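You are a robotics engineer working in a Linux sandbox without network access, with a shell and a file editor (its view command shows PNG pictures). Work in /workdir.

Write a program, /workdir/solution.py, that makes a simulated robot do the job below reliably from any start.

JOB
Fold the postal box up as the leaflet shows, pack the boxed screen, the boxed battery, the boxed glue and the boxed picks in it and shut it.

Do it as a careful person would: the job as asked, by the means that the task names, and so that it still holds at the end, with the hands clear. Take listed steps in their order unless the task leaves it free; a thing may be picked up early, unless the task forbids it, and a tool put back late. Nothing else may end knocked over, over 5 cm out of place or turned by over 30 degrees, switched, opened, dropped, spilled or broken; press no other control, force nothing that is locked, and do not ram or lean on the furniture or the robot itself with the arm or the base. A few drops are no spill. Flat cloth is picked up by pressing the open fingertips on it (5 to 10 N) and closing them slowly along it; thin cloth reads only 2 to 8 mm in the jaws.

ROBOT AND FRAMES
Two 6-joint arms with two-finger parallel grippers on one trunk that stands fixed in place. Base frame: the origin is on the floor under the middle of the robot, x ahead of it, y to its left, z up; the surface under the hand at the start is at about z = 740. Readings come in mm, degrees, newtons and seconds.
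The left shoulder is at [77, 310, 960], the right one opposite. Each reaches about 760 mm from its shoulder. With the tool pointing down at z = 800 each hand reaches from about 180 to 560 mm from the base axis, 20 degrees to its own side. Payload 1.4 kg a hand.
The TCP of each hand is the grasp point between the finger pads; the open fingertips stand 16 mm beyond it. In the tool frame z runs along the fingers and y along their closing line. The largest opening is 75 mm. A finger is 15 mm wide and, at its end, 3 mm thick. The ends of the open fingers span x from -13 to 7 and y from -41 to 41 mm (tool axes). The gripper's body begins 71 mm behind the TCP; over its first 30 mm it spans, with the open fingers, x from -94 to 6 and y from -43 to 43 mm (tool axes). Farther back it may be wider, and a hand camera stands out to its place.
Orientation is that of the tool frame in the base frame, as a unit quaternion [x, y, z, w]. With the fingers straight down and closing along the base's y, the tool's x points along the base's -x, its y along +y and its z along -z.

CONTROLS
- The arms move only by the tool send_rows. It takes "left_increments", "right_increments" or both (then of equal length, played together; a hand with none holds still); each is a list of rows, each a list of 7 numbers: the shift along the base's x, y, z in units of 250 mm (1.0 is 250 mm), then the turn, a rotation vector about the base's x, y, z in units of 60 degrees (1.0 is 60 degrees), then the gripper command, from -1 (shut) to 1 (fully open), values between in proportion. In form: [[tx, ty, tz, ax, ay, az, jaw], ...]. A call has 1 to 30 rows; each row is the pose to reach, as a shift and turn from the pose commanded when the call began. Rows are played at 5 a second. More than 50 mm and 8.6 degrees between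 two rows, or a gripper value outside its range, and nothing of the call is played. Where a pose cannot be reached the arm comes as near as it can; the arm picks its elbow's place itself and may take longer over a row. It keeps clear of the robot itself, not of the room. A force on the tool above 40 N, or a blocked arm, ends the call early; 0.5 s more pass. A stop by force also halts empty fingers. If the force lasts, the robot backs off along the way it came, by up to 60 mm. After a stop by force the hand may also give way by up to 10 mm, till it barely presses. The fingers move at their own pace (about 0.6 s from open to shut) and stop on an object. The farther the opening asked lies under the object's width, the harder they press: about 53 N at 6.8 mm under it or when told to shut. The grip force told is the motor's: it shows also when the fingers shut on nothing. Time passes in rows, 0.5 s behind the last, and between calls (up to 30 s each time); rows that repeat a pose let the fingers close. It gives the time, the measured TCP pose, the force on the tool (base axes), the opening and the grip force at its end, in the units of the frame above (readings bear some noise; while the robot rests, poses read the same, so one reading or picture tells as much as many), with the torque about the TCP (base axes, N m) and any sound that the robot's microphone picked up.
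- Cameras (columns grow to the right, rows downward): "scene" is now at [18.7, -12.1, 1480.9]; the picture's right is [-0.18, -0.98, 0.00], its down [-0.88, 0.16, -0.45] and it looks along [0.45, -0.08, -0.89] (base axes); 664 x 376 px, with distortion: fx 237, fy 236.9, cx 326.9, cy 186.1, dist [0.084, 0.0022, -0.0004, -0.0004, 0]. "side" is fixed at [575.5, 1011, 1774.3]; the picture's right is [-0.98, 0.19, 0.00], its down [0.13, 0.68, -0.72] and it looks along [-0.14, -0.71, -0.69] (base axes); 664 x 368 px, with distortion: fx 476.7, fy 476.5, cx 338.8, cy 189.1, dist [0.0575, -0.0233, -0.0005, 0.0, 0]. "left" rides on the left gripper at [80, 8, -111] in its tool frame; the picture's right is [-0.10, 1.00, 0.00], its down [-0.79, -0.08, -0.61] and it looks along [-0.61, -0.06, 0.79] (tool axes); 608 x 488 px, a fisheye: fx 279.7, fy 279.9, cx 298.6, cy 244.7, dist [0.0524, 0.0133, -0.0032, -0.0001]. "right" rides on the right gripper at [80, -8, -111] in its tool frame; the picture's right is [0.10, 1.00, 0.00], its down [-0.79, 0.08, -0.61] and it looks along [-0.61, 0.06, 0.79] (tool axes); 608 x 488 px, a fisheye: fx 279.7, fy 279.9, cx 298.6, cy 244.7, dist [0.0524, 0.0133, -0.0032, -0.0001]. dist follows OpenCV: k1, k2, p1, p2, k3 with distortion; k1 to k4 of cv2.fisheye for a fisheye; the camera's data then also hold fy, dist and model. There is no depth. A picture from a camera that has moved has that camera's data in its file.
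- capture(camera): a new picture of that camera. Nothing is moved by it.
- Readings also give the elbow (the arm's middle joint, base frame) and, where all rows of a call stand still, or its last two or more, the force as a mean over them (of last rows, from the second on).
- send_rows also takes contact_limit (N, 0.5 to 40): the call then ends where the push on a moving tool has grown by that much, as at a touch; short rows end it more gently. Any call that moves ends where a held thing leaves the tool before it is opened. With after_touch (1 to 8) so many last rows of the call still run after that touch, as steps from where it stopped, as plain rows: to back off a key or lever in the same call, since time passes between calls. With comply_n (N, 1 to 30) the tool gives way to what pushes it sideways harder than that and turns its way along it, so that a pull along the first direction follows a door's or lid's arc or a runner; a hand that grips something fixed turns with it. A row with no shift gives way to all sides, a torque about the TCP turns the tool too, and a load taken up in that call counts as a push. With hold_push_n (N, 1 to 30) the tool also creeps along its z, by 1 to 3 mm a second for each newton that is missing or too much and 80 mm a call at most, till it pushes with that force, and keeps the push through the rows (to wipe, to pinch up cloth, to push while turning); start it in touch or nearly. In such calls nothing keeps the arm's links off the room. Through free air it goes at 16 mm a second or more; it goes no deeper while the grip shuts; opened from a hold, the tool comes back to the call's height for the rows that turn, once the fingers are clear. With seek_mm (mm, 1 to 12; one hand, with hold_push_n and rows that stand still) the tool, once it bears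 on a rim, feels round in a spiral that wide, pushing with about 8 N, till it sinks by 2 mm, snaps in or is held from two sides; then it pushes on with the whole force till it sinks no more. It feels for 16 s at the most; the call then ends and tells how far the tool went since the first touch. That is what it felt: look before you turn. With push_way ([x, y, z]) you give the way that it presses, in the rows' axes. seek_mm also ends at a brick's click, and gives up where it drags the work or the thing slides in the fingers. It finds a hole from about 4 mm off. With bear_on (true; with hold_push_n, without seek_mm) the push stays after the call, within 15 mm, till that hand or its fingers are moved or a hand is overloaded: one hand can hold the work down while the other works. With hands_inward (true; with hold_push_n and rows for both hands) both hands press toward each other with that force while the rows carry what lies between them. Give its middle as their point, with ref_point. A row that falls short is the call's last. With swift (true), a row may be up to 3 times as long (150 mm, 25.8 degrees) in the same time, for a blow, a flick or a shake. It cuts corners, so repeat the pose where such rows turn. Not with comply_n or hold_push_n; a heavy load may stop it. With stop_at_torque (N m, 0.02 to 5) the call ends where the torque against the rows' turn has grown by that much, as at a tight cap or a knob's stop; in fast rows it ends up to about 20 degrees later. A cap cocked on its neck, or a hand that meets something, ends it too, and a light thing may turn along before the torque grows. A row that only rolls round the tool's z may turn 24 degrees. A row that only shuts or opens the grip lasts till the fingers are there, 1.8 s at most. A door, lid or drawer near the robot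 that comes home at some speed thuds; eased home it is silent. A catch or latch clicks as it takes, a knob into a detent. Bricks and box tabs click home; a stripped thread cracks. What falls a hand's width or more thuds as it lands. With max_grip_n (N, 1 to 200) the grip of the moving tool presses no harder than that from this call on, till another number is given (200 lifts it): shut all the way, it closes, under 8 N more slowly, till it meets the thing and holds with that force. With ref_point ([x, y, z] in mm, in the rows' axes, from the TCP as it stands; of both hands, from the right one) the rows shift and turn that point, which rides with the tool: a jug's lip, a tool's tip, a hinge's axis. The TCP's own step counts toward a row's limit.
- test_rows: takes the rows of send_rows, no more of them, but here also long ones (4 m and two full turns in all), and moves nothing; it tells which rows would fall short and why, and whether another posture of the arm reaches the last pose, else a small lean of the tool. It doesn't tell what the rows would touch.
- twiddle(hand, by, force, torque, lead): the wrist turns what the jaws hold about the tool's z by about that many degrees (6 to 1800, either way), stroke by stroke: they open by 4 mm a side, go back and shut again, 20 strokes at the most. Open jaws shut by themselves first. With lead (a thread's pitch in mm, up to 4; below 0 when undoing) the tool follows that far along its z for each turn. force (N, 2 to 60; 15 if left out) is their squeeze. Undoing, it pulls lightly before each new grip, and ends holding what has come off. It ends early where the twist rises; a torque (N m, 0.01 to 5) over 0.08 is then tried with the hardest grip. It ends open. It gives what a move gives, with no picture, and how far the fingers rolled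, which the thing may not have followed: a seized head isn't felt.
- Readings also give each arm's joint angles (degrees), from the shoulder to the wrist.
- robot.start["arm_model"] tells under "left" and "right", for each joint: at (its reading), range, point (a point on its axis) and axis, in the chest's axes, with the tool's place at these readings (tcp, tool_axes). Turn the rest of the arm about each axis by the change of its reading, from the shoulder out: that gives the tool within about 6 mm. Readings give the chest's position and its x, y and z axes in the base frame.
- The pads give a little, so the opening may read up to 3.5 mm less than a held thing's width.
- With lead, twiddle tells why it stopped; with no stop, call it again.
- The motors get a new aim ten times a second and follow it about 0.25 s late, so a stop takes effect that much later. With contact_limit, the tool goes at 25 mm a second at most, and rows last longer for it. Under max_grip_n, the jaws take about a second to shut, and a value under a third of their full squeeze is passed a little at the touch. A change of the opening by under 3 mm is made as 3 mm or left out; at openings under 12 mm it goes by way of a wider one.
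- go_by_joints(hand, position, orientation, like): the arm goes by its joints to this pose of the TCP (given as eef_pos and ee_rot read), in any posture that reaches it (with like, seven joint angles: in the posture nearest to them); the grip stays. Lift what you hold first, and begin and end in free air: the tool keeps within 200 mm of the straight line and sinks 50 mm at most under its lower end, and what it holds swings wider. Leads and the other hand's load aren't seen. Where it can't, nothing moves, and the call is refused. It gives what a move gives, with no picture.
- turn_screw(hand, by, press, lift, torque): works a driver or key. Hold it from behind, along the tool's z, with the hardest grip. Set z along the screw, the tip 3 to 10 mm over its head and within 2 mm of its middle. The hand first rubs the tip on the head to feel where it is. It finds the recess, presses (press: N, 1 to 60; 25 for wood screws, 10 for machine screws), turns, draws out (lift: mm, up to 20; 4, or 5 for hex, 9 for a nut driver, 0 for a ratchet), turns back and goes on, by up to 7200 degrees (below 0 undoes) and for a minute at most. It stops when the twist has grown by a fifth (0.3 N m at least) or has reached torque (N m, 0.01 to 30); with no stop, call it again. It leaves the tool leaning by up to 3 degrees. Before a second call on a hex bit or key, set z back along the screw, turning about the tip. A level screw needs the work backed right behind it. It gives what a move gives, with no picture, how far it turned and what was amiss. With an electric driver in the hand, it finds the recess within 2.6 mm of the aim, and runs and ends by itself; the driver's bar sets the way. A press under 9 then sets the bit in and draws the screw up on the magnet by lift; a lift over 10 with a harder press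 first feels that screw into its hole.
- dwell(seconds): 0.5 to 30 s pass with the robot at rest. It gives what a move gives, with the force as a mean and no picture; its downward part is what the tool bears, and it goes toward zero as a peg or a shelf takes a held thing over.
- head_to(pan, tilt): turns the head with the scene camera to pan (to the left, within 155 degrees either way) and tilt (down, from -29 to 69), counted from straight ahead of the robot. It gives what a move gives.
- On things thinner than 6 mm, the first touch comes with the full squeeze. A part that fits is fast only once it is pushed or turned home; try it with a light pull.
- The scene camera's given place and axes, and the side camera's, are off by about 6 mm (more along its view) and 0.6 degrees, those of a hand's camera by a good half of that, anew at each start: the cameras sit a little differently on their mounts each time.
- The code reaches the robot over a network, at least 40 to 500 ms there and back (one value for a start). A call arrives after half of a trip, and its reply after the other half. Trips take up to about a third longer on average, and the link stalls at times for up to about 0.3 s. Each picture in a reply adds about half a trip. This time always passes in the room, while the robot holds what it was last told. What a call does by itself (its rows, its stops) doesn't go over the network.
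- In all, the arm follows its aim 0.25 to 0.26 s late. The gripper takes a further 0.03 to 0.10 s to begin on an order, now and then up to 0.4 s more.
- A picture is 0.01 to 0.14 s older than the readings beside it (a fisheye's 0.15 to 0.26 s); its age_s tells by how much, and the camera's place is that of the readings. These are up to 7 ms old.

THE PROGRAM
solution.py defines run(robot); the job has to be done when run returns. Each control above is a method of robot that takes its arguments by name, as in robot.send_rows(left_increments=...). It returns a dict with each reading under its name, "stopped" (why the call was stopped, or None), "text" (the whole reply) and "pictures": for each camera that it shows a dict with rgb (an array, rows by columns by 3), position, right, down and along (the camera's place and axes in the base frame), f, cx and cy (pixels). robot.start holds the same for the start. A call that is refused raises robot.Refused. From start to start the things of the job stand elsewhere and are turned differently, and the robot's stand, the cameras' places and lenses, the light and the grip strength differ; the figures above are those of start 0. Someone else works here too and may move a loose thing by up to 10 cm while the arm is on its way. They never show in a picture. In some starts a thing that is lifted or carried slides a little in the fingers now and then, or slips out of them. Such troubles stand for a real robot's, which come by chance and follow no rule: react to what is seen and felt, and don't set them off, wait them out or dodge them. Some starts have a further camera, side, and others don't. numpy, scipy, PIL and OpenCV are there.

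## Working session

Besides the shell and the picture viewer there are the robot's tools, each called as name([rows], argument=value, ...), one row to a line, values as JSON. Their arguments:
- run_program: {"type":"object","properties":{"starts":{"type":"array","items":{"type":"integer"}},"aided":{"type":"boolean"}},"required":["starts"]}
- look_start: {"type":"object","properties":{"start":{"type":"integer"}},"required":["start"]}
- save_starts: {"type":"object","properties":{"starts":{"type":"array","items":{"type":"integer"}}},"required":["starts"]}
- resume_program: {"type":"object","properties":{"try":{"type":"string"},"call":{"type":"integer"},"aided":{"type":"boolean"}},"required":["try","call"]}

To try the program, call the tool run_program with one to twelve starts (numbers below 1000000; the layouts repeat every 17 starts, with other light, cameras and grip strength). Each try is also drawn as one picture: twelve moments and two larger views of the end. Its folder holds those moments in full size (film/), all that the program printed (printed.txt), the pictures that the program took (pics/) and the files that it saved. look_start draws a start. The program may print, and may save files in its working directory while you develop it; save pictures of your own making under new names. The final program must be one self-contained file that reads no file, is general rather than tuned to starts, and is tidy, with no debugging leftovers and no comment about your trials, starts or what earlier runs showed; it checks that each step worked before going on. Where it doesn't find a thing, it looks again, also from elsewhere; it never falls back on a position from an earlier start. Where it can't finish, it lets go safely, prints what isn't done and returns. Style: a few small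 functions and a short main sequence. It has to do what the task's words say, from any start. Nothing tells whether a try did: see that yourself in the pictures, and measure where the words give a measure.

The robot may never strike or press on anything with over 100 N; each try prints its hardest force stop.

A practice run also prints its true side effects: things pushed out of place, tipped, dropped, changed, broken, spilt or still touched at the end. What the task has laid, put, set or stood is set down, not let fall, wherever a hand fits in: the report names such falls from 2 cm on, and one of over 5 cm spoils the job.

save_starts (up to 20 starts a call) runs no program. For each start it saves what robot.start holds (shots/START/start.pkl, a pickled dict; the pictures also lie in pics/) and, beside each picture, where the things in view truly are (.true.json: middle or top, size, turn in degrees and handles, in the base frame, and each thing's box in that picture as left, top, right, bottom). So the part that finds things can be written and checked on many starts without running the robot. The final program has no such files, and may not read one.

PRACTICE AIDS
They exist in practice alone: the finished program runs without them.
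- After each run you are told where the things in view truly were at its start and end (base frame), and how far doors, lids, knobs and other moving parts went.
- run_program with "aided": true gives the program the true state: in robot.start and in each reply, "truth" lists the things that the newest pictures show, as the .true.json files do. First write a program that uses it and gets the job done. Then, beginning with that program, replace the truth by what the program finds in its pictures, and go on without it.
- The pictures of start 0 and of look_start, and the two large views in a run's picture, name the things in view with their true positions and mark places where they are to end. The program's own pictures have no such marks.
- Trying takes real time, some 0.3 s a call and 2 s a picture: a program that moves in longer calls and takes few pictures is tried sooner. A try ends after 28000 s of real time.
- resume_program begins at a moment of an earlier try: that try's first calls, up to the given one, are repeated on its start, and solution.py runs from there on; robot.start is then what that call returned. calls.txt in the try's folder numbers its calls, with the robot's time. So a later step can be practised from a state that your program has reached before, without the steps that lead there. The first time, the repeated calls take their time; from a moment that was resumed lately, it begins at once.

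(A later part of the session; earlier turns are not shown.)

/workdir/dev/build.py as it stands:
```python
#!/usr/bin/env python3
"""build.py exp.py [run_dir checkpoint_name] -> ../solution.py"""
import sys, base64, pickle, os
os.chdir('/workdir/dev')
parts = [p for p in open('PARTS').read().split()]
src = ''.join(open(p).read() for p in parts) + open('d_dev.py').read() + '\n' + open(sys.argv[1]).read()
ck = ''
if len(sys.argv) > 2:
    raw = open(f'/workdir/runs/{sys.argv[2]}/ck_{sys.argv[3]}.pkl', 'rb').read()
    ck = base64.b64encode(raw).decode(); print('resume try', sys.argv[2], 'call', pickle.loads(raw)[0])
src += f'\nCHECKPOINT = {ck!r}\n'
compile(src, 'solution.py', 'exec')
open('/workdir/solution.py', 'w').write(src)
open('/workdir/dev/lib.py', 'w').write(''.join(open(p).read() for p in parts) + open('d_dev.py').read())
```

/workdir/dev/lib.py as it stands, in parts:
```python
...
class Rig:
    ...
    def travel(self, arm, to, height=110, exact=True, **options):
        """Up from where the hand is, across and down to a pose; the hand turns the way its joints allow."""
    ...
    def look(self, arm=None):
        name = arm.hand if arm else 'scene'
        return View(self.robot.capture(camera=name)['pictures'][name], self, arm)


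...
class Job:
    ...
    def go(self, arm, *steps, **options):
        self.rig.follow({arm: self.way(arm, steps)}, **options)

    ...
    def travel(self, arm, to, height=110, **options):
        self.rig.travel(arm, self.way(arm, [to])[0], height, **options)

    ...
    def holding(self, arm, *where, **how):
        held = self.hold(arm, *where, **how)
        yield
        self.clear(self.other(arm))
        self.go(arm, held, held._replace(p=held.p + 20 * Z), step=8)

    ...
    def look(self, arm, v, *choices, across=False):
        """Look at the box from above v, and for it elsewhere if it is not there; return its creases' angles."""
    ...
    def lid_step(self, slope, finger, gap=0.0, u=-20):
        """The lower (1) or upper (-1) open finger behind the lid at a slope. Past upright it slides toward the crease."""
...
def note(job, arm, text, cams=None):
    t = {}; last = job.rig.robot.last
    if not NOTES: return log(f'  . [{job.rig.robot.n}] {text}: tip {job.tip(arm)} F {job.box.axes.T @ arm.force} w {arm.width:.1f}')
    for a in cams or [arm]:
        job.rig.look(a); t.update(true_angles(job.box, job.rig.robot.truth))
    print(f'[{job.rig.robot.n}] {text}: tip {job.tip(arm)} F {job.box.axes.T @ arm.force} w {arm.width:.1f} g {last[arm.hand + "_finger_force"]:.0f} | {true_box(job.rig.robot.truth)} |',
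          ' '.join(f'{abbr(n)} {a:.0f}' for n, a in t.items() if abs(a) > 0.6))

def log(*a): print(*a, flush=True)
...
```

run_program(starts=[0,5,9,10,12], aided=true)

```text
start 0: the program ran to its end; ended at 1148 s after 434 calls; force stops 0; side effects: none; picture: runs/059_start0/film.png
truly, at the start (base frame, mm): postal box middle [357.0, -19.0, 741.0], turned 159.0 degrees; boxed screen middle [412.0, 383.0, 749.0], turned 175.0 degrees; postal box inside top [356.0, -21.0, 743.0], turned 159.0 degrees; boxed battery middle [551.0, 289.0, 749.0], turned 83.0 degrees; boxed glue middle [295.0, -407.0, 750.0], turned -146.0 degrees; boxed picks middle [566.0, -443.0, 748.0], turned -77.0 degrees; postal box back wall middle [320.0, -118.0, 741.0], turned to -0.0 degrees (shut 90.0, open 0.0); postal box lid middle [284.0, -212.0, 741.0], turned to -0.0 degrees (shut 90.0, open 0.0); postal box right lid wing middle [175.0, -175.0, 741.0], turned to 0.0 degrees (shut 90.0, open 0.0); postal box right back ear middle [203.0, -74.0, 741.0], turned to 0.0 degrees (shut 90.0, open 0.0); postal box left lid wing middle [391.0, -256.0, 741.0], turned to 0.0 degrees (shut 90.0, open 0.0); postal box left back ear middle [437.0, -162.0, 741.0], turned to 0.0 degrees (shut 90.0, open 0.0); postal box lid flap middle [250.0, -302.0, 741.0], turned to 0.0 degrees (shut 90.0, open 0.0); postal box right side middle [239.0, 25.0, 741.0], turned to 0.0 degrees (shut 90.0, open 0.0); postal box left side middle [475.0, -64.0, 741.0], turned to 0.0 degrees (shut 90.0, open 0.0); postal box front wall middle [394.0, 80.0, 741.0], turned to -0.0 degrees (shut 90.0, open 0.0)
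truly, at the end (base frame, mm): postal box middle [398.0, 21.0, 741.0], turned -179.0 degrees; boxed screen middle [419.0, -17.0, 752.0], turned 91.0 degrees; postal box inside top [398.0, 19.0, 743.0], turned -179.0 degrees; boxed battery middle [451.0, 47.0, 752.0], turned 91.0 degrees; boxed glue middle [327.0, 15.0, 753.0], turned 5.0 degrees; boxed picks middle [374.0, 53.0, 751.0], turned 0.0 degrees; postal box wall top middle [397.0, 99.0, 789.0], turned to 91.3 degrees (shut 90.0, open 0.0)
truly, parts that move: postal box back wall turns from 90 (shut) to 0 (open) degrees: -0 at the start, -0.2 to 90.5 on the way, 87.5 at the end; postal box lid turns from 90 (shut) to 0 (open) degrees: -0 at the start, -0 to 94.9 on the way, 94.9 at the end; postal box right lid wing turns from 90 (shut) to 0 (open) degrees: 0 at the start, 0 to 161.7 on the way, 87.8 at the end; postal box right back ear turns from 90 (shut) to 0 (open) degrees: 0 at the start, -78.4 to 159.1 on the way, 89.4 at the end; postal box left lid wing turns from 90 (shut) to 0 (open) degrees: 0 at the start, 0 to 161.2 on the way, 87.8 at the end; postal box left back ear turns from 90 (shut) to 0 (open) degrees: 0 at the start, -54 to 154.9 on the way, 89.4 at the end; postal box lid flap turns from 90 (shut) to 0 (open) degrees: 0 at the start, 0 to 99.7 on the way, 83.1 at the end; postal box right side turns from 90 (shut) to 0 (open) degrees: 0 at the start, 0 to 161.3 on the way, 89.6 at the end

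start 5: the program ran to its end; ended at 1755 s after 756 calls; force stops 0; side effects: none; picture: runs/059_start5/film.png
truly, at the start (base frame, mm): postal box middle [404.0, 89.0, 741.0], turned 147.0 degrees; boxed screen middle [415.0, 417.0, 749.0], turned -104.0 degrees; postal box inside top [403.0, 87.0, 743.0], turned 147.0 degrees; boxed battery middle [586.0, 399.0, 749.0], turned -174.0 degrees; boxed glue middle [600.0, -415.0, 750.0], turned 67.0 degrees; boxed picks middle [363.0, -335.0, 748.0], turned -120.0 degrees; postal box lid middle [293.0, -85.0, 741.0], turned to -0.0 degrees (shut 90.0, open 0.0); postal box right side middle [298.0, 156.0, 741.0], turned to 0.0 degrees (shut 90.0, open 0.0); postal box left lid wing middle [388.0, -150.0, 741.0], turned to 0.0 degrees (shut 90.0, open 0.0); postal box lid flap middle [241.0, -166.0, 741.0], turned to 0.0 degrees (shut 90.0, open 0.0); postal box right back ear middle [241.0, 68.0, 741.0], turned to 0.0 degrees (shut 90.0, open 0.0); postal box back wall middle [347.0, 0.0, 741.0], turned to -0.0 degrees (shut 90.0, open 0.0); postal box right front ear middle [356.0, 247.0, 741.0], turned to -0.0 degrees (shut 90.0, open 0.0); postal box left back ear middle [453.0, -68.0, 741.0], turned to 0.0 degrees (shut 90.0, open 0.0); postal box right lid wing middle [194.0, -25.0, 741.0], turned to 0.0 degrees (shut 90.0, open 0.0); postal box front wall middle [461.0, 178.0, 741.0], turned to -0.0 degrees (shut 90.0, open 0.0)
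truly, at the end (base frame, mm): postal box middle [385.0, 36.0, 741.0], turned -180.0 degrees; boxed screen middle [405.0, -3.0, 752.0], turned -90.0 degrees; postal box inside top [385.0, 34.0, 743.0], turned -180.0 degrees; boxed battery middle [559.0, 396.0, 766.0], turned -176.0 degrees; boxed glue middle [600.0, -415.0, 750.0], turned 67.0 degrees; boxed picks middle [335.0, -430.0, 748.0], turned -88.0 degrees; postal box lid flap middle [386.0, -199.0, 894.0], turned to 40.7 degrees (shut 90.0, open 0.0); postal box right lid wing middle [287.0, -130.0, 838.0], turned to 83.7 degrees (shut 90.0, open 0.0); postal box lid middle [386.0, -140.0, 823.0], turned to 4.8 degrees (shut 90.0, open 0.0); postal box left lid wing middle [484.0, -130.0, 839.0], turned to 85.5 degrees (shut 90.0, open 0.0); postal box right front ear middle [313.0, 114.0, 766.0], turned to 89.6 degrees (shut 90.0, open 0.0); postal box wall top middle [385.0, 114.0, 789.0], turned to 94.7 degrees (shut 90.0, open 0.0)
truly, parts that move: postal box lid turns from 90 (shut) to 0 (open) degrees: -0 at the start, -2.1 to 18.7 on the way, 4.8 at the end; postal box right side turns from 90 (shut) to 0 (open) degrees: 0 at the start, 0 to 161.4 on the way, 89.7 at the end; postal box left lid wing turns from 90 (shut) to 0 (open) degrees: 0 at the start, 0 to 160.9 on the way, 85.5 at the end; postal box lid flap turns from 90 (shut) to 0 (open) degrees: 0 at the start, 0 to 100.6 on the way, 40.7 at the end; postal box right back ear turns from 90 (shut) to 0 (open) degrees: 0 at the start, -78.9 to 159.1 on the way, 85.5 at the end; postal box back wall turns from 90 (shut) to 0 (open) degrees: -0 at the start, -0.3 to 90.5 on the way, 37.8 at the end; postal box right front ear turns from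 90 (shut) to 0 (open) degrees: -0 at the start, -78.9 to 158.9 on the way, 89.6 at the end; postal box left back ear turns from 90 (shut) to 0 (open) degrees: 0 at the start, -78.9 to 157.3 on the way, 85.5 at the end

start 9: the program ran to its end; ended at 260 s after 141 calls; force stops 0; side effects: none; picture: runs/059_start9/film.png
truly, at the start (base frame, mm): postal box middle [461.0, 23.0, 741.0], turned -1.0 degrees; boxed screen middle [655.0, 452.0, 749.0], turned -89.0 degrees; postal box inside top [461.0, 24.0, 743.0], turned -1.0 degrees; boxed battery middle [692.0, 341.0, 749.0], turned 148.0 degrees; boxed glue middle [408.0, -342.0, 750.0], turned -176.0 degrees; boxed picks middle [537.0, -264.0, 748.0], turned 23.0 degrees; postal box left front ear middle [335.0, -84.0, 741.0], turned to -0.0 degrees (shut 90.0, open 0.0); postal box left side middle [335.0, 24.0, 741.0], turned to 0.0 degrees (shut 90.0, open 0.0); postal box front wall middle [460.0, -83.0, 741.0], turned to -0.0 degrees (shut 90.0, open 0.0); postal box wall top middle [460.0, -111.0, 741.0], turned to -0.0 degrees (shut 90.0, open 0.0); postal box inner wall middle [460.0, -137.0, 741.0], turned to -0.0 degrees (shut 90.0, open 0.0); postal box lid flap middle [464.0, 325.0, 741.0], turned to 0.0 degrees (shut 90.0, open 0.0); postal box left back ear middle [337.0, 129.0, 741.0], turned to 0.0 degrees (shut 90.0, open 0.0); postal box left lid wing middle [348.0, 233.0, 741.0], turned to 0.0 degrees (shut 90.0, open 0.0); postal box back wall middle [462.0, 128.0, 741.0], turned to -0.0 degrees (shut 90.0, open 0.0); postal box lid middle [463.0, 229.0, 741.0], turned to 0.0 degrees (shut 90.0, open 0.0)
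truly, at the end (base frame, mm): postal box middle [378.0, -22.0, 742.0], turned 1.0 degrees; boxed screen middle [655.0, 452.0, 749.0], turned -89.0 degrees; postal box inside top [378.0, -20.0, 743.0], turned 1.0 degrees; boxed battery middle [692.0, 341.0, 749.0], turned 148.0 degrees; boxed glue middle [350.0, -343.0, 750.0], turned -90.0 degrees; boxed picks middle [330.0, -417.0, 748.0], turned -89.0 degrees; postal box lid flap middle [374.0, 280.0, 742.0], turned to 0.1 degrees (shut 90.0, open 0.0); postal box lid middle [375.0, 184.0, 741.0], turned to 0.0 degrees (shut 90.0, open 0.0); postal box front wall middle [379.0, -128.0, 742.0], turned to 0.0 degrees (shut 90.0, open 0.0); postal box wall top middle [380.0, -155.0, 742.0], turned to -0.0 degrees (shut 90.0, open 0.0); postal box right lid wing middle [491.0, 189.0, 742.0], turned to 0.1 degrees (shut 90.0, open 0.0); postal box inner wall middle [380.0, -182.0, 742.0], turned to -0.0 degrees (shut 90.0, open 0.0); postal box left lid wing middle [260.0, 186.0, 742.0], turned to 0.1 degrees (shut 90.0, open 0.0); postal box left front ear middle [254.0, -131.0, 742.0], turned to 0.0 degrees (shut 90.0, open 0.0); postal box right front ear middle [505.0, -128.0, 742.0], turned to 0.0 degrees (shut 90.0, open 0.0); postal box left side middle [252.0, -23.0, 742.0], turned to 0.0 degrees (shut 90.0, open 0.0)
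truly, parts that move: postal box left front ear turns from 90 (shut) to 0 (open) degrees: -0 at the start, -0 to -0 on the way, 0 at the end; postal box left side turns from 90 (shut) to 0 (open) degrees: 0 at the start, 0 to 0 on the way, 0 at the end; postal box front wall turns from 90 (shut) to 0 (open) degrees: -0 at the start, -0 to -0 on the way, 0 at the end; postal box wall top turns from 90 (shut) to 0 (open) degrees: -0 at the start, -0 to -0 on the way, -0 at the end; postal box inner wall turns from 90 (shut) to 0 (open) degrees: -0 at the start, -0 to -0 on the way, -0 at the end; postal box lid flap turns from 90 (shut) to 0 (open) degrees: 0 at the start, 0 to 0.1 on the way, 0.1 at the end; postal box left back ear turns from 90 (shut) to 0 (open) degrees: 0 at the start, 0 to 0 on the way, 0 at the end; postal box left lid wing turns from 90 (shut) to 0 (open) degrees: 0 at the start, 0 to 0.1 on the way, 0.1 at the end

start 10: the program ran to its end; ended at 1536 s after 587 calls; force stops 0; side effects: none; picture: runs/059_start10/film.png
truly, at the start (base frame, mm): postal box middle [482.0, 70.0, 741.0], turned 164.0 degrees; boxed screen middle [529.0, 331.0, 749.0], turned 86.0 degrees; postal box inside top [481.0, 69.0, 743.0], turned 164.0 degrees; boxed battery middle [707.0, 414.0, 749.0], turned 81.0 degrees; boxed glue middle [364.0, -331.0, 750.0], turned -26.0 degrees; boxed picks middle [590.0, -307.0, 748.0], turned -106.0 degrees; postal box right lid wing middle [314.0, -100.0, 741.0], turned to 0.0 degrees (shut 90.0, open 0.0); postal box lid middle [426.0, -128.0, 741.0], turned to 0.0 degrees (shut 90.0, open 0.0); postal box lid flap middle [401.0, -221.0, 741.0], turned to 0.0 degrees (shut 90.0, open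 0.0); postal box right back ear middle [333.0, 3.0, 741.0], turned to 0.0 degrees (shut 90.0, open 0.0); postal box back wall middle [453.0, -32.0, 741.0], turned to -0.0 degrees (shut 90.0, open 0.0); postal box left lid wing middle [537.0, -162.0, 741.0], turned to 0.0 degrees (shut 90.0, open 0.0); postal box right side middle [361.0, 104.0, 741.0], turned to 0.0 degrees (shut 90.0, open 0.0); postal box left back ear middle [574.0, -65.0, 741.0], turned to 0.0 degrees (shut 90.0, open 0.0); postal box left side middle [603.0, 37.0, 741.0], turned to 0.0 degrees (shut 90.0, open 0.0); postal box right front ear middle [390.0, 208.0, 741.0], turned to -0.0 degrees (shut 90.0, open 0.0)
truly, at the end (base frame, mm): postal box middle [391.0, 14.0, 741.0], turned -180.0 degrees; boxed screen middle [411.0, -26.0, 752.0], turned 90.0 degrees; postal box inside top [391.0, 12.0, 743.0], turned -180.0 degrees; boxed battery middle [441.0, 38.0, 752.0], turned 90.0 degrees; boxed glue middle [322.0, 9.0, 753.0], turned 0.0 degrees; boxed picks middle [367.0, 46.0, 751.0], turned -1.0 degrees; postal box lid flap middle [391.0, -241.0, 857.0], turned to 47.9 degrees (shut 90.0, open 0.0); postal box right lid wing middle [292.0, -169.0, 809.0], turned to 83.9 degrees (shut 90.0, open 0.0); postal box lid middle [391.0, -178.0, 792.0], turned to 30.0 degrees (shut 90.0, open 0.0); postal box left lid wing middle [489.0, -169.0, 809.0], turned to 85.9 degrees (shut 90.0, open 0.0)
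truly, parts that move: postal box right lid wing turns from 90 (shut) to 0 (open) degrees: 0 at the start, 0 to 159.3 on the way, 83.9 at the end; postal box lid turns from 90 (shut) to 0 (open) degrees: 0 at the start, -0.1 to 73.7 on the way, 30 at the end; postal box lid flap turns from 90 (shut) to 0 (open) degrees: 0 at the start, 0 to 100.1 on the way, 47.9 at the end; postal box right back ear turns from 90 (shut) to 0 (open) degrees: 0 at the start, -78.6 to 159.2 on the way, 83.8 at the end; postal box back wall turns from 90 (shut) to 0 (open) degrees: -0 at the start, -0.5 to 82.2 on the way, 6.2 at the end; postal box left lid wing turns from 90 (shut) to 0 (open) degrees: 0 at the start, 0 to 161.3 on the way, 85.9 at the end; postal box right side turns from 90 (shut) to 0 (open) degrees: 0 at the start, 0 to 161.3 on the way, 89.4 at the end; postal box left back ear turns from 90 (shut) to 0 (open) degrees: 0 at the start, -78.9 to 154.8 on the way, 81.9 at the end

start 12: the program ran to its end; ended at 1344 s after 507 calls; force stops 0; side effects: none; picture: runs/059_start12/film.png
truly, at the start (base frame, mm): postal box middle [336.0, -44.0, 741.0], turned 9.0 degrees; boxed screen middle [345.0, 428.0, 749.0], turned -141.0 degrees; postal box inside top [335.0, -42.0, 743.0], turned 9.0 degrees; boxed battery middle [476.0, 326.0, 749.0], turned -171.0 degrees; boxed glue middle [322.0, -499.0, 750.0], turned -29.0 degrees; boxed picks middle [293.0, -303.0, 748.0], turned -59.0 degrees; postal box inner wall middle [361.0, -202.0, 741.0], turned to -0.0 degrees (shut 90.0, open 0.0); postal box wall top middle [357.0, -175.0, 741.0], turned to -0.0 degrees (shut 90.0, open 0.0); postal box front wall middle [353.0, -148.0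, 741.0], turned to -0.0 degrees (shut 90.0, open 0.0); postal box left front ear middle [229.0, -170.0, 741.0], turned to -0.0 degrees (shut 90.0, open 0.0); postal box right front ear middle [477.0, -130.0, 741.0], turned to -0.0 degrees (shut 90.0, open 0.0); postal box left side middle [211.0, -64.0, 741.0], turned to 0.0 degrees (shut 90.0, open 0.0); postal box right side middle [460.0, -24.0, 741.0], turned to 0.0 degrees (shut 90.0, open 0.0); postal box lid flap middle [287.0, 254.0, 741.0], turned to 0.0 degrees (shut 90.0, open 0.0); postal box back wall middle [319.0, 61.0, 741.0], turned to -0.0 degrees (shut 90.0, open 0.0); postal box left back ear middle [195.0, 40.0, 741.0], turned to 0.0 degrees (shut 90.0, open 0.0)
truly, at the end (base frame, mm): postal box middle [386.0, -34.0, 741.0], turned 2.0 degrees; boxed screen middle [408.0, 4.0, 752.0], turned -88.0 degrees; postal box inside top [386.0, -32.0, 743.0], turned 2.0 degrees; boxed battery middle [442.0, -60.0, 752.0], turned 92.0 degrees; boxed glue middle [318.0, -31.0, 753.0], turned -178.0 degrees; boxed picks middle [364.0, -63.0, 751.0], turned 2.0 degrees; postal box lid flap middle [381.0, 97.0, 942.0], turned to 51.9 degrees (shut 90.0, open 0.0); postal box lid middle [381.0, 95.0, 852.0], turned to 31.0 degrees (shut 90.0, open 0.0); postal box left lid wing middle [283.0, 74.0, 859.0], turned to 84.7 degrees (shut 90.0, open 0.0); postal box left front ear middle [317.0, -115.0, 766.0], turned to 89.6 degrees (shut 90.0, open 0.0); postal box wall top middle [389.0, -112.0, 789.0], turned to 94.0 degrees (shut 90.0, open 0.0); postal box front wall middle [389.0, -116.0, 766.0], turned to 89.4 degrees (shut 90.0, open 0.0)
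truly, parts that move: postal box inner wall turns from 90 (shut) to 0 (open) degrees: -0 at the start, -0.4 to 110 on the way, 85.1 at the end; postal box wall top turns from 90 (shut) to 0 (open) degrees: -0 at the start, -0 to 98.1 on the way, 94 at the end; postal box front wall turns from 90 (shut) to 0 (open) degrees: -0 at the start, -0.1 to 90.5 on the way, 89.4 at the end; postal box left front ear turns from 90 (shut) to 0 (open) degrees: -0 at the start, -78.2 to 158.7 on the way, 89.6 at the end; postal box right front ear turns from 90 (shut) to 0 (open) degrees: -0 at the start, -78.9 to 155.7 on the way, 89.6 at the end; postal box left side turns from 90 (shut) to 0 (open) degrees: 0 at the start, 0 to 161.2 on the way, 89.8 at the end; postal box right side turns from 90 (shut) to 0 (open) degrees: 0 at the start, 0 to 161.7 on the way, 89.8 at the end; postal box lid flap turns from 90 (shut) to 0 (open) degrees: 0 at the start, 0 to 101.6 on the way, 51.9 at the end
```

```bash
cd /workdir/dev; cat > sm <<'E'
#!/bin/bash
# calls per step, halts, slips
cd /workdir/runs; for d in ${1}_*; do echo -n "$d: "; grep '== ' $d/log.txt | sed 's/\[\([0-9]*\)\] == \([0-9]*\).*/\2 \1/' | awk '{if(NR>1) printf "%s:%d ", k, $2-n; k=$1; n=$2} END {print k": @"n}'; grep 'HALT\|slipped\|^DONE\|^<run\|Error' $d/log.txt | uniq -c | cut -c1-${W:-170} | head -${N:-6}; done
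E
chmod +x sm; ./sm 059; ./lg 059_start9 | grep 'look\|centre from' | cut -c1-120 | head -16
```

```text
059_start0: 0:26 1:26 2:22 3:23 4:29 5:23 6:30 7:11 8:27 9:26 10:25 11:18 12:12 13:12 14:27 15:13 16: @413
      1 DONE 1147.8
059_start10: 0:49 1:26 2:22 3:37 4:29 5:23 6:30 7:11 8:27 9:26 10:25 11:78 12:12 13:20 14:14 15:13 16: @540
      1 DONE 1535.6
059_start12: 0:38 1:26 2:22 3:51 4:29 5:23 6:30 7:11 8:27 9:26 10:25 11:18 12:14 13:13 14:14 15:14 16: @465
      1 HALT the lid has not come down ['shut:1240', 'lower_lid:1215']
      1 HALT the right hand cannot reach [643. 160. 915.] ['is_shut:1236', 'look:955', 'travel:883', 'travel:274']
      1 HALT the right hand cannot reach [698. 179. 915.] ['is_shut:1236', 'look:955', 'travel:883', 'travel:274']
      1 HALT the right hand cannot reach [712. 194. 915.] ['is_shut:1236', 'look:955', 'travel:883', 'travel:274']
      1 HALT the right hand cannot reach [713. 194. 915.] ['is_shut:1236', 'look:955', 'travel:883', 'travel:274']
      1 HALT the right hand cannot reach [713. 167. 915.] ['is_shut:1236', 'look:955', 'travel:883', 'travel:274']
059_start5: 0:38 1:26 2:22 3:23 4:29 5:26 6:43 7:11 8:27 9:26 10:25 11:42 12:12 13: @425
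      5 HALT the boxed battery cannot be gripped ['pack:1466', '__enter__:141', 'carrying:1401', 'pick:1378']
      1 <run_path>.Halt: the boxed battery cannot be gripped
059_start9: : @
      1 <run_path>.Halt: the postal box cannot be slid within reach
centre from [463.2  16.3  -1.1] off [-70.2 -44.3   1.1] shifts [-69.3 -44.3 -75.5 -44.3]
[75] look r [385.3 -29. ] -0.2 q0.97 | 386,-24,742 0 t0 | 
centre from [385.3 -29.   -0.2] off [7.7 1.  0.2] shifts [7.8 1.  6.7 1. ]
[86] look r [401. -28.] -0.3 q0.93 | 401,-23,742 0 t0 | 
centre from [401.  -28.   -0.3] off [-8.  -0.   0.3] shifts [-7.8 -0.  -9.3 -0. ]
[97] look r [385.2 -28.3] -0.4 q0.99 | 385,-24,742 0 t0 | 
centre from [385.2 -28.3  -0.4] off [7.8 0.3 0.4] shifts [8.1 0.3 5.8 0.3]
[108] look r [402.4 -28.9] -0.4 q0.94 | 402,-23,742 0 t0 | 
centre from [402.4 -28.9  -0.4] off [-9.4  0.9  0.4] shifts [ -9.    0.9 -11.3   1. ]
[119] look r [382.6 -26.9] -0.0 q0.97 | 383,-22,742 0 t0 | 
centre from [382.6 -26.9  -0. ] off [10.4 -1.1  0. ] shifts [10.5 -1.1 10.4 -1.1]
[130] look r [406.3 -29.3] -0.3 q0.93 | 406,-24,742 0 t0 | 
centre from [406.3 -29.3  -0.3] off [-13.3   1.3   0.3] shifts [-13.    1.3 -14.7   1.3]
[141] look r [377.6 -26.5] 0.3 q0.96 | 378,-22,742 1 t0 | 
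```

```bash
cd /workdir/dev && ./lg 059_start10 | sed -n '/== 11/,/== 12/p;/== 16/,$p' | grep -v TIGHT | cut -c1-170; ./lg 059_start12 | sed -n '/== 16/,$p' | head -9 | cut -c1-170;  ./lg 059_start5 | sed -n '/== 13/,$p' | head -22 | cut -c1-170
```

```text
[403] == 11 lift the lid
[406] look l [390.8  28.1] -1.1 q0.90 | 392,29,741 179 t0 | back 9 lid 0/4
[409] look r [390.8  29.2] -1.3 q0.94 | 392,29,741 179 t0 | 
  . [416] lid up: tip [-20.   10.5 209.9] F [-1.1  0.7  0.2] w 75.0
[421] look l [390.2  28.1] -1.2 q0.88 | 392,29,741 179 t0 | back 13 lid 15/25 flap 56/48
[424] look r [389.9  28.8] -1.4 q0.87 | 392,29,741 179 t0 | 
  . [431] lid up: tip [-21.1  11.5 211.4] F [-1.1  0.8  0.7] w 75.0
[436] look l [390.3  27.6] -1.3 q0.77 | 392,29,741 179 t0 | back 25 lid 0/34
[439] look r [389.4  29.3] -1.2 q0.67 | 392,29,741 179 t0 | back 24/5 lid 0/34
  . [446] lid up: tip [-20.5  10.1 210.4] F [-1.5  0.5  0.3] w 75.0
[451] look l [389.3  26.5] -1.2 q0.79 | 391,27,741 179 t0 | back 16 lid 13/34
[454] look r [388.6  28. ] -1.1 q0.74 | 391,27,741 179 t0 | back 14/5 lid 19/34
  . [461] lid up: tip [-20.    9.4 209.9] F [-1.3  1.2 -0.4] w 75.0
[466] look l [388.7  25.7] -1.2 q0.80 | 391,27,741 179 t0 | back 16 lid 14/34
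[469] look r [389.7  27.1] -1.3 q0.67 | 391,27,741 179 t0 | back 13/5 lid 18/34
  . [476] lid up: tip [-21.1  12.  210.7] F [-0.5  0.8  0.1] w 75.0
[481] look l [389.6  26.4] -1.1 q0.81 | 391,27,741 179 t0 | back 17 lid 14/34
[481] == 12 pack the boxed screen
[540] == 16 shut the lid
[543] look l [394.3  29.4] -0.9 q0.42 | 391,27,741 179 t0 | back 92 lid 74/34 flap 85/51
[546] look S [390.9  30.4] -1.0 q0.61 | 391,27,741 179 t0 | lid 22/34 flap 60/51
[548] look l [394.   29.6] -1.1 q0.44 | 391,27,741 179 t0 | back 91/5 lid 74 flap 85
[551] look S [390.5  30.2] -0.8 q0.59 | 391,27,741 179 t0 | lid 22/34 flap 60/51
[553] look l [393.6  26.2] -1.1 q0.68 | 391,27,741 179 t0 | back 55/5 lid 40 flap 50
[561] look l [390.6  25.3] -1.1 q0.64 | 391,27,741 179 t0 | back 90/5 lid 32/34
  . [563] tucked: tip [-20.7 -69.1  41.4] F [-0.  -0.3 -0.9] w 33.8
[569] look l [390.3  22.3] -0.7 q0.58 | 391,21,741 179 t0 | back 93 lid 74/30 flap 87/48
[577] look l [388.4  18.4] -0.9 q0.56 | 391,21,741 179 t0 | back 90/6 lid 34/30
  . [579] tucked: tip [-20.9 -68.7  42. ] F [-1.5 -0.9  0.9] w 32.5
[585] look l [390.3  14.5] -0.1 q0.81 | 391,14,741 -180 t0 | back 92 lid 84/30 flap 85/48
DONE 1535.6
[465] == 16 shut the lid
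[467] look r [393.5 -33.6] 1.9 q0.86 | 387,-33,741 2 t0 | back 36 lid 7/5 flap 50/52
[475] look r [394.7 -30.8] 1.2 q0.29 | 387,-33,741 2 t0 | lid 53/58 flap 43/52
HALT the lid has not come down ['shut:1240', 'lower_lid:1215']
[482] look S [632.9 201.2] 33.7 q0.15 | 386,-34,741 2 t0 | lid 55/31
HALT the right hand cannot reach [643. 160. 915.] ['is_shut:1236', 'look:955', 'travel:883', 'travel:274']
[487] look S [663.2 204.3] 74.1 q0.18 | 386,-34,741 2 t0 | lid 55/31
HALT the right hand cannot reach [698. 179. 915.] ['is_shut:1236', 'look:955', 'travel:883', 'travel:274']
[492] look S [672.3 209.2] 90.3 q0.24 | 386,-34,741 2 t0 | lid 55/31
[425] == 13 pack the boxed battery
[427] close battery miss 1.4 [597.4 388.1 740.   95.9] | [586.0, 399.0, 749.0] -84.0 t0
[430] slide left way [-53.3 -13. ] lag [20.9  1.8 11. ] F [-1.9  0.5 -0.4]
[431] slide left way [-53.3 -13. ] lag [10.8 -1.6  9.5] F [ 0.6 -0.2  0. ]
[432] slide left way [-53.3 -13. ] lag [-0.5 -1.8  7.7] F [ 2.8  0.  -0.2]
[435] close battery miss 0.5 [604.1 386.6 740.   94.8] | [587.0, 399.0, 749.0] -84.0 t0
[437] close battery miss 1.2 [600.  389.1 740.   96.5] | [587.0, 399.0, 749.0] -84.0 t0
[440] slide left way [-55.9 -14. ] lag [24.3  2.6 10.6] F [ 0.7  0.2 -0.5]
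[441] slide left way [-55.9 -14. ] lag [ 9.9 -1.4  7.1] F [-0.9  0.6  0.5]
[442] slide left way [-55.9 -14. ] lag [-0.  -2.2  6.3] F [ 2.3  0.5 -1. ]
[445] close battery miss 0.6 [605.4 386.5 740.   95. ] | [589.0, 399.0, 749.0] -84.0 t0
[447] close battery miss 1.4 [600.7 389.8 740.   96.6] | [589.0, 399.0, 749.0] -84.0 t0
[450] slide left way [-56.6 -14.7] lag [22.5  3.3 12.9] F [ 1.2 -0.7 -0.7]
[451] slide left way [-56.6 -14.7] lag [10.7 -1.8 11. ] F [-0.1  0.  -1.2]
[452] slide left way [-56.6 -14.7] lag [-0.9 -2.1  7.6] F [-0.6 -0.2  0.1]
[455] close battery miss 0.6 [607.1 386.5 740.   94.7] | [590.0, 399.0, 749.0] -84.0 t0
[457] close battery miss 1.4 [601.8 389.6 740.   96.7] | [590.0, 399.0, 749.0] -84.0 t0
[460] slide left way [-57.7 -14.5] lag [23.1  3.1 12.3] F [ 0.3  0.4 -1.1]
[461] slide left way [-57.7 -14.5] lag [10.9 -0.2  9.2] F [-2.3 -1.   0.2]
[462] slide left way [-57.7 -14.5] lag [ 0.5 -1.8  8.6] F [ 1.   1.6 -0.9]
[465] close battery miss 0.7 [608.9 387.1 740.   95.1] | [592.0, 399.0, 749.0] -84.0 t0
HALT the boxed battery cannot be gripped ['pack:1466', '__enter__:141', 'carrying:1401', 'pick:1378']
```

```bash
cd /workdir/dev && for s in 0 5 10 12; do ./lg 059_start$s | sed -n '/== 6/,/== 8/p' | grep 'look' | tail -3 | cut -c1-150; done; cat > e34.py <<'E'
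NOTES = True
def main(robot, state):
    first, job, packer = state; rig = job.rig; rig.robot = robot
    self = job; arm = self.back
    self.look(arm, 240)
    under = self.lid_step(7, 1, 12)
    start = under._replace(p=under.p + 36 * Y)
    with self.holding(self.front, -25, 10, 15, lean=30):
        self.travel(arm, start._replace(p=start.p + 15 * Z), 130)
        self.go(arm, start, under, step=5, rest=1)
        note(self, arm, 'under', [arm, None])
        for part in ((5, 12.5, 20), (27.5, 35), (42.5, 50), (57.5, 65), (72.5, 80), (87.5, 95), (102.5, 110)):
            self.go(arm, *[self.lid_step(s, 1) for s in part], step=10, rest=2)
            note(self, arm, f'slope {part[-1]} want {self.lid_step(part[-1], 1).p}', [arm, None])
E
python3 build.py e34.py 059_start10 11
```

```text
[242] look l [396.3  32.7] 0.9 q0.98 | 398,29,741 -180 t0 | back 33 lid 6/5
[244] look l [395.2  32.1] 0.8 q0.98 | 398,29,741 -180 t0 | back 33 lid 6/5
[253] look l [395.2  31.3] 0.9 q0.98 | 398,28,741 -180 t0 | back 4 lid 0/2
[282] look l [391.   28.3] -0.2 q0.94 | 386,36,741 -179 t0 | back 34 lid 2/-0
[284] look l [390.   27.8] -0.2 q0.93 | 386,36,741 -179 t0 | back 35 lid 0/-0
[293] look l [390.9  28.1] -0.2 q0.93 | 386,36,741 -179 t0 | back 4 lid 0/-0
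[314] look l [392.   27.9] -0.4 q0.93 | 393,29,741 180 t0 | back 33 lid 8/9
[316] look l [390.9  27. ] -0.5 q0.95 | 393,29,741 180 t0 | back 33 lid 8/9
[325] look l [391.4  27.1] -0.3 q0.93 | 393,29,741 180 t0 | back 6 lid 0/4
[303] look r [395.1 -32.5] 1.3 q0.88 | 388,-32,741 1 t0 | back 34 lid 5/4
[305] look r [395.  -31.8] 1.3 q0.89 | 388,-32,741 1 t0 | back 37 lid 0/4
[314] look r [394.1 -30.7] 1.5 q0.97 | 388,-32,741 1 t0 | back 4 lid 0/1
resume try 059_start10 call 403
```

resume_program(try="059_start10", call=403, aided=true)

```text
start 10: the program ran to its end; ended at 1097 s after 32 calls; force stops 0; side effects: none; picture: runs/060_start10/film.png
truly, at the start (base frame, mm): postal box middle [482.0, 70.0, 741.0], turned 164.0 degrees; boxed screen middle [529.0, 331.0, 749.0], turned 86.0 degrees; postal box inside top [481.0, 69.0, 743.0], turned 164.0 degrees; boxed battery middle [707.0, 414.0, 749.0], turned 81.0 degrees; boxed glue middle [364.0, -331.0, 750.0], turned -26.0 degrees; boxed picks middle [590.0, -307.0, 748.0], turned -106.0 degrees; postal box right lid wing middle [314.0, -100.0, 741.0], turned to 0.0 degrees (shut 90.0, open 0.0); postal box lid middle [426.0, -128.0, 741.0], turned to 0.0 degrees (shut 90.0, open 0.0); postal box lid flap middle [401.0, -221.0, 741.0], turned to 0.0 degrees (shut 90.0, open 0.0); postal box right back ear middle [333.0, 3.0, 741.0], turned to 0.0 degrees (shut 90.0, open 0.0); postal box back wall middle [453.0, -32.0, 741.0], turned to -0.0 degrees (shut 90.0, open 0.0); postal box left lid wing middle [537.0, -162.0, 741.0], turned to 0.0 degrees (shut 90.0, open 0.0); postal box right side middle [361.0, 104.0, 741.0], turned to 0.0 degrees (shut 90.0, open 0.0); postal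 box left back ear middle [574.0, -65.0, 741.0], turned to 0.0 degrees (shut 90.0, open 0.0); postal box left side middle [603.0, 37.0, 741.0], turned to 0.0 degrees (shut 90.0, open 0.0); postal box right front ear middle [390.0, 208.0, 741.0], turned to -0.0 degrees (shut 90.0, open 0.0)
truly, at the end (base frame, mm): postal box middle [392.0, 29.0, 741.0], turned 179.0 degrees; boxed screen middle [368.0, 361.0, 749.0], turned 90.0 degrees; postal box inside top [392.0, 27.0, 743.0], turned 179.0 degrees; boxed battery middle [707.0, 414.0, 749.0], turned 81.0 degrees; boxed glue middle [350.0, -434.0, 750.0], turned -90.0 degrees; boxed picks middle [330.0, -509.0, 748.0], turned -90.0 degrees; postal box lid flap middle [387.0, -222.0, 868.0], turned to 43.7 degrees (shut 90.0, open 0.0); postal box right side middle [290.0, 31.0, 766.0], turned to 89.6 degrees (shut 90.0, open 0.0); postal box inner wall middle [394.0, 104.0, 766.0], turned to 90.3 degrees (shut 90.0, open 0.0); postal box wall top middle [394.0, 107.0, 790.0], turned to 88.8 degrees (shut 90.0, open 0.0); postal box front wall middle [394.0, 111.0, 766.0], turned to 89.4 degrees (shut 90.0, open 0.0); postal box right front ear middle [321.0, 109.0, 766.0], turned to 89.6 degrees (shut 90.0, open 0.0); postal box right back ear middle [316.0, -51.0, 766.0], turned to 84.0 degrees (shut 90.0, open 0.0); postal box back wall middle [390.0, -76.0, 747.0], turned to 13.7 degrees (shut 90.0, open 0.0); postal box left front ear middle [466.0, 106.0, 766.0], turned to 89.6 degrees (shut 90.0, open 0.0); postal box left side middle [494.0, 27.0, 766.0], turned to 89.1 degrees (shut 90.0, open 0.0)
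truly, parts that move: postal box right lid wing turns from 90 (shut) to 0 (open) degrees: 0 at the start, 0 to 159.3 on the way, 83.9 at the end; postal box lid turns from 90 (shut) to 0 (open) degrees: 0 at the start, -0.1 to 58.2 on the way, 58.1 at the end; postal box lid flap turns from 90 (shut) to 0 (open) degrees: 0 at the start, 0 to 100.1 on the way, 43.7 at the end; postal box right back ear turns from 90 (shut) to 0 (open) degrees: 0 at the start, -78.6 to 159.2 on the way, 84 at the end; postal box back wall turns from 90 (shut) to 0 (open) degrees: -0 at the start, -0.5 to 82.2 on the way, 13.7 at the end; postal box left lid wing turns from 90 (shut) to 0 (open) degrees: 0 at the start, 0 to 161.3 on the way, 85.9 at the end; postal box right side turns from 90 (shut) to 0 (open) degrees: 0 at the start, 0 to 161.3 on the way, 89.6 at the end; postal box left back ear turns from 90 (shut) to 0 (open) degrees: 0 at the start, -78.9 to 154.8 on the way, 75.3 at the end
```

```bash
cd /workdir/dev && ./lg | grep 'tip' | sed 's/| 39.*t0 |//; s/\(NS\|FS\|NFE\|FFE\|front\|top\|inner\) [0-9]*//g; s/  */ /g' | cut -c1-170; python3 vw.py . 3 0.6 - r415-435
```

```text
[412] under: tip [-19.6 250.1 31.1] F [1.9 5.4 6.5] w 74.9 g 0 flap 50 lid 4 NBE 84 NW 84 back 6
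[415] slope 20 want [-20. 238.6 81.4]: tip [-20.2 236.2 82.7] F [-0.8 0.7 -1. ] w 75.0 g 0 flap 50 lid 9 NBE 84 NW 84 back 11
[418] slope 35 want [-20. 219.6 123.5]: tip [-19.9 218.5 124. ] F [ 0.2 1.3 -1.7] w 75.0 g 0 flap 50 lid 22 NBE 84 NW 84 back 14
[421] slope 50 want [-20. 189.2 163. ]: tip [-20.1 187.9 162.5] F [-0.2 0.7 -0.9] w 75.0 g 0 flap 50 NBE 84 lid 36 back 18 NW 84
[424] slope 65 want [-20. 150.3 192.7]: tip [-20.8 149.1 191.6] F [ 0. 1.2 -0.9] w 75.0 g 0 flap 50 NBE 84 back 23 lid 50 NW 84
[427] slope 80 want [-20. 105.1 211.2]: tip [-21. 102.7 212.2] F [-0.7 1. 0.6] w 74.9 g 0 flap 50 NBE 84 back 30 lid 58 
[430] slope 95 want [-20. 56.6 217.5]: tip [-21.8 55.5 220.7] F [-1.7 0.9 -0.2] w 75.0 g 0 flap 50 NBE 86 back 49 lid 53 
[433] slope 110 want [-20. 10.7 211. ]: tip [-22. 10.8 211.5] F [-1.9 1. 0. ] w 75.0 g 0 flap 50 NBE 87 back 59 lid 58 NW 84
6 (586, 1095, 3)
```

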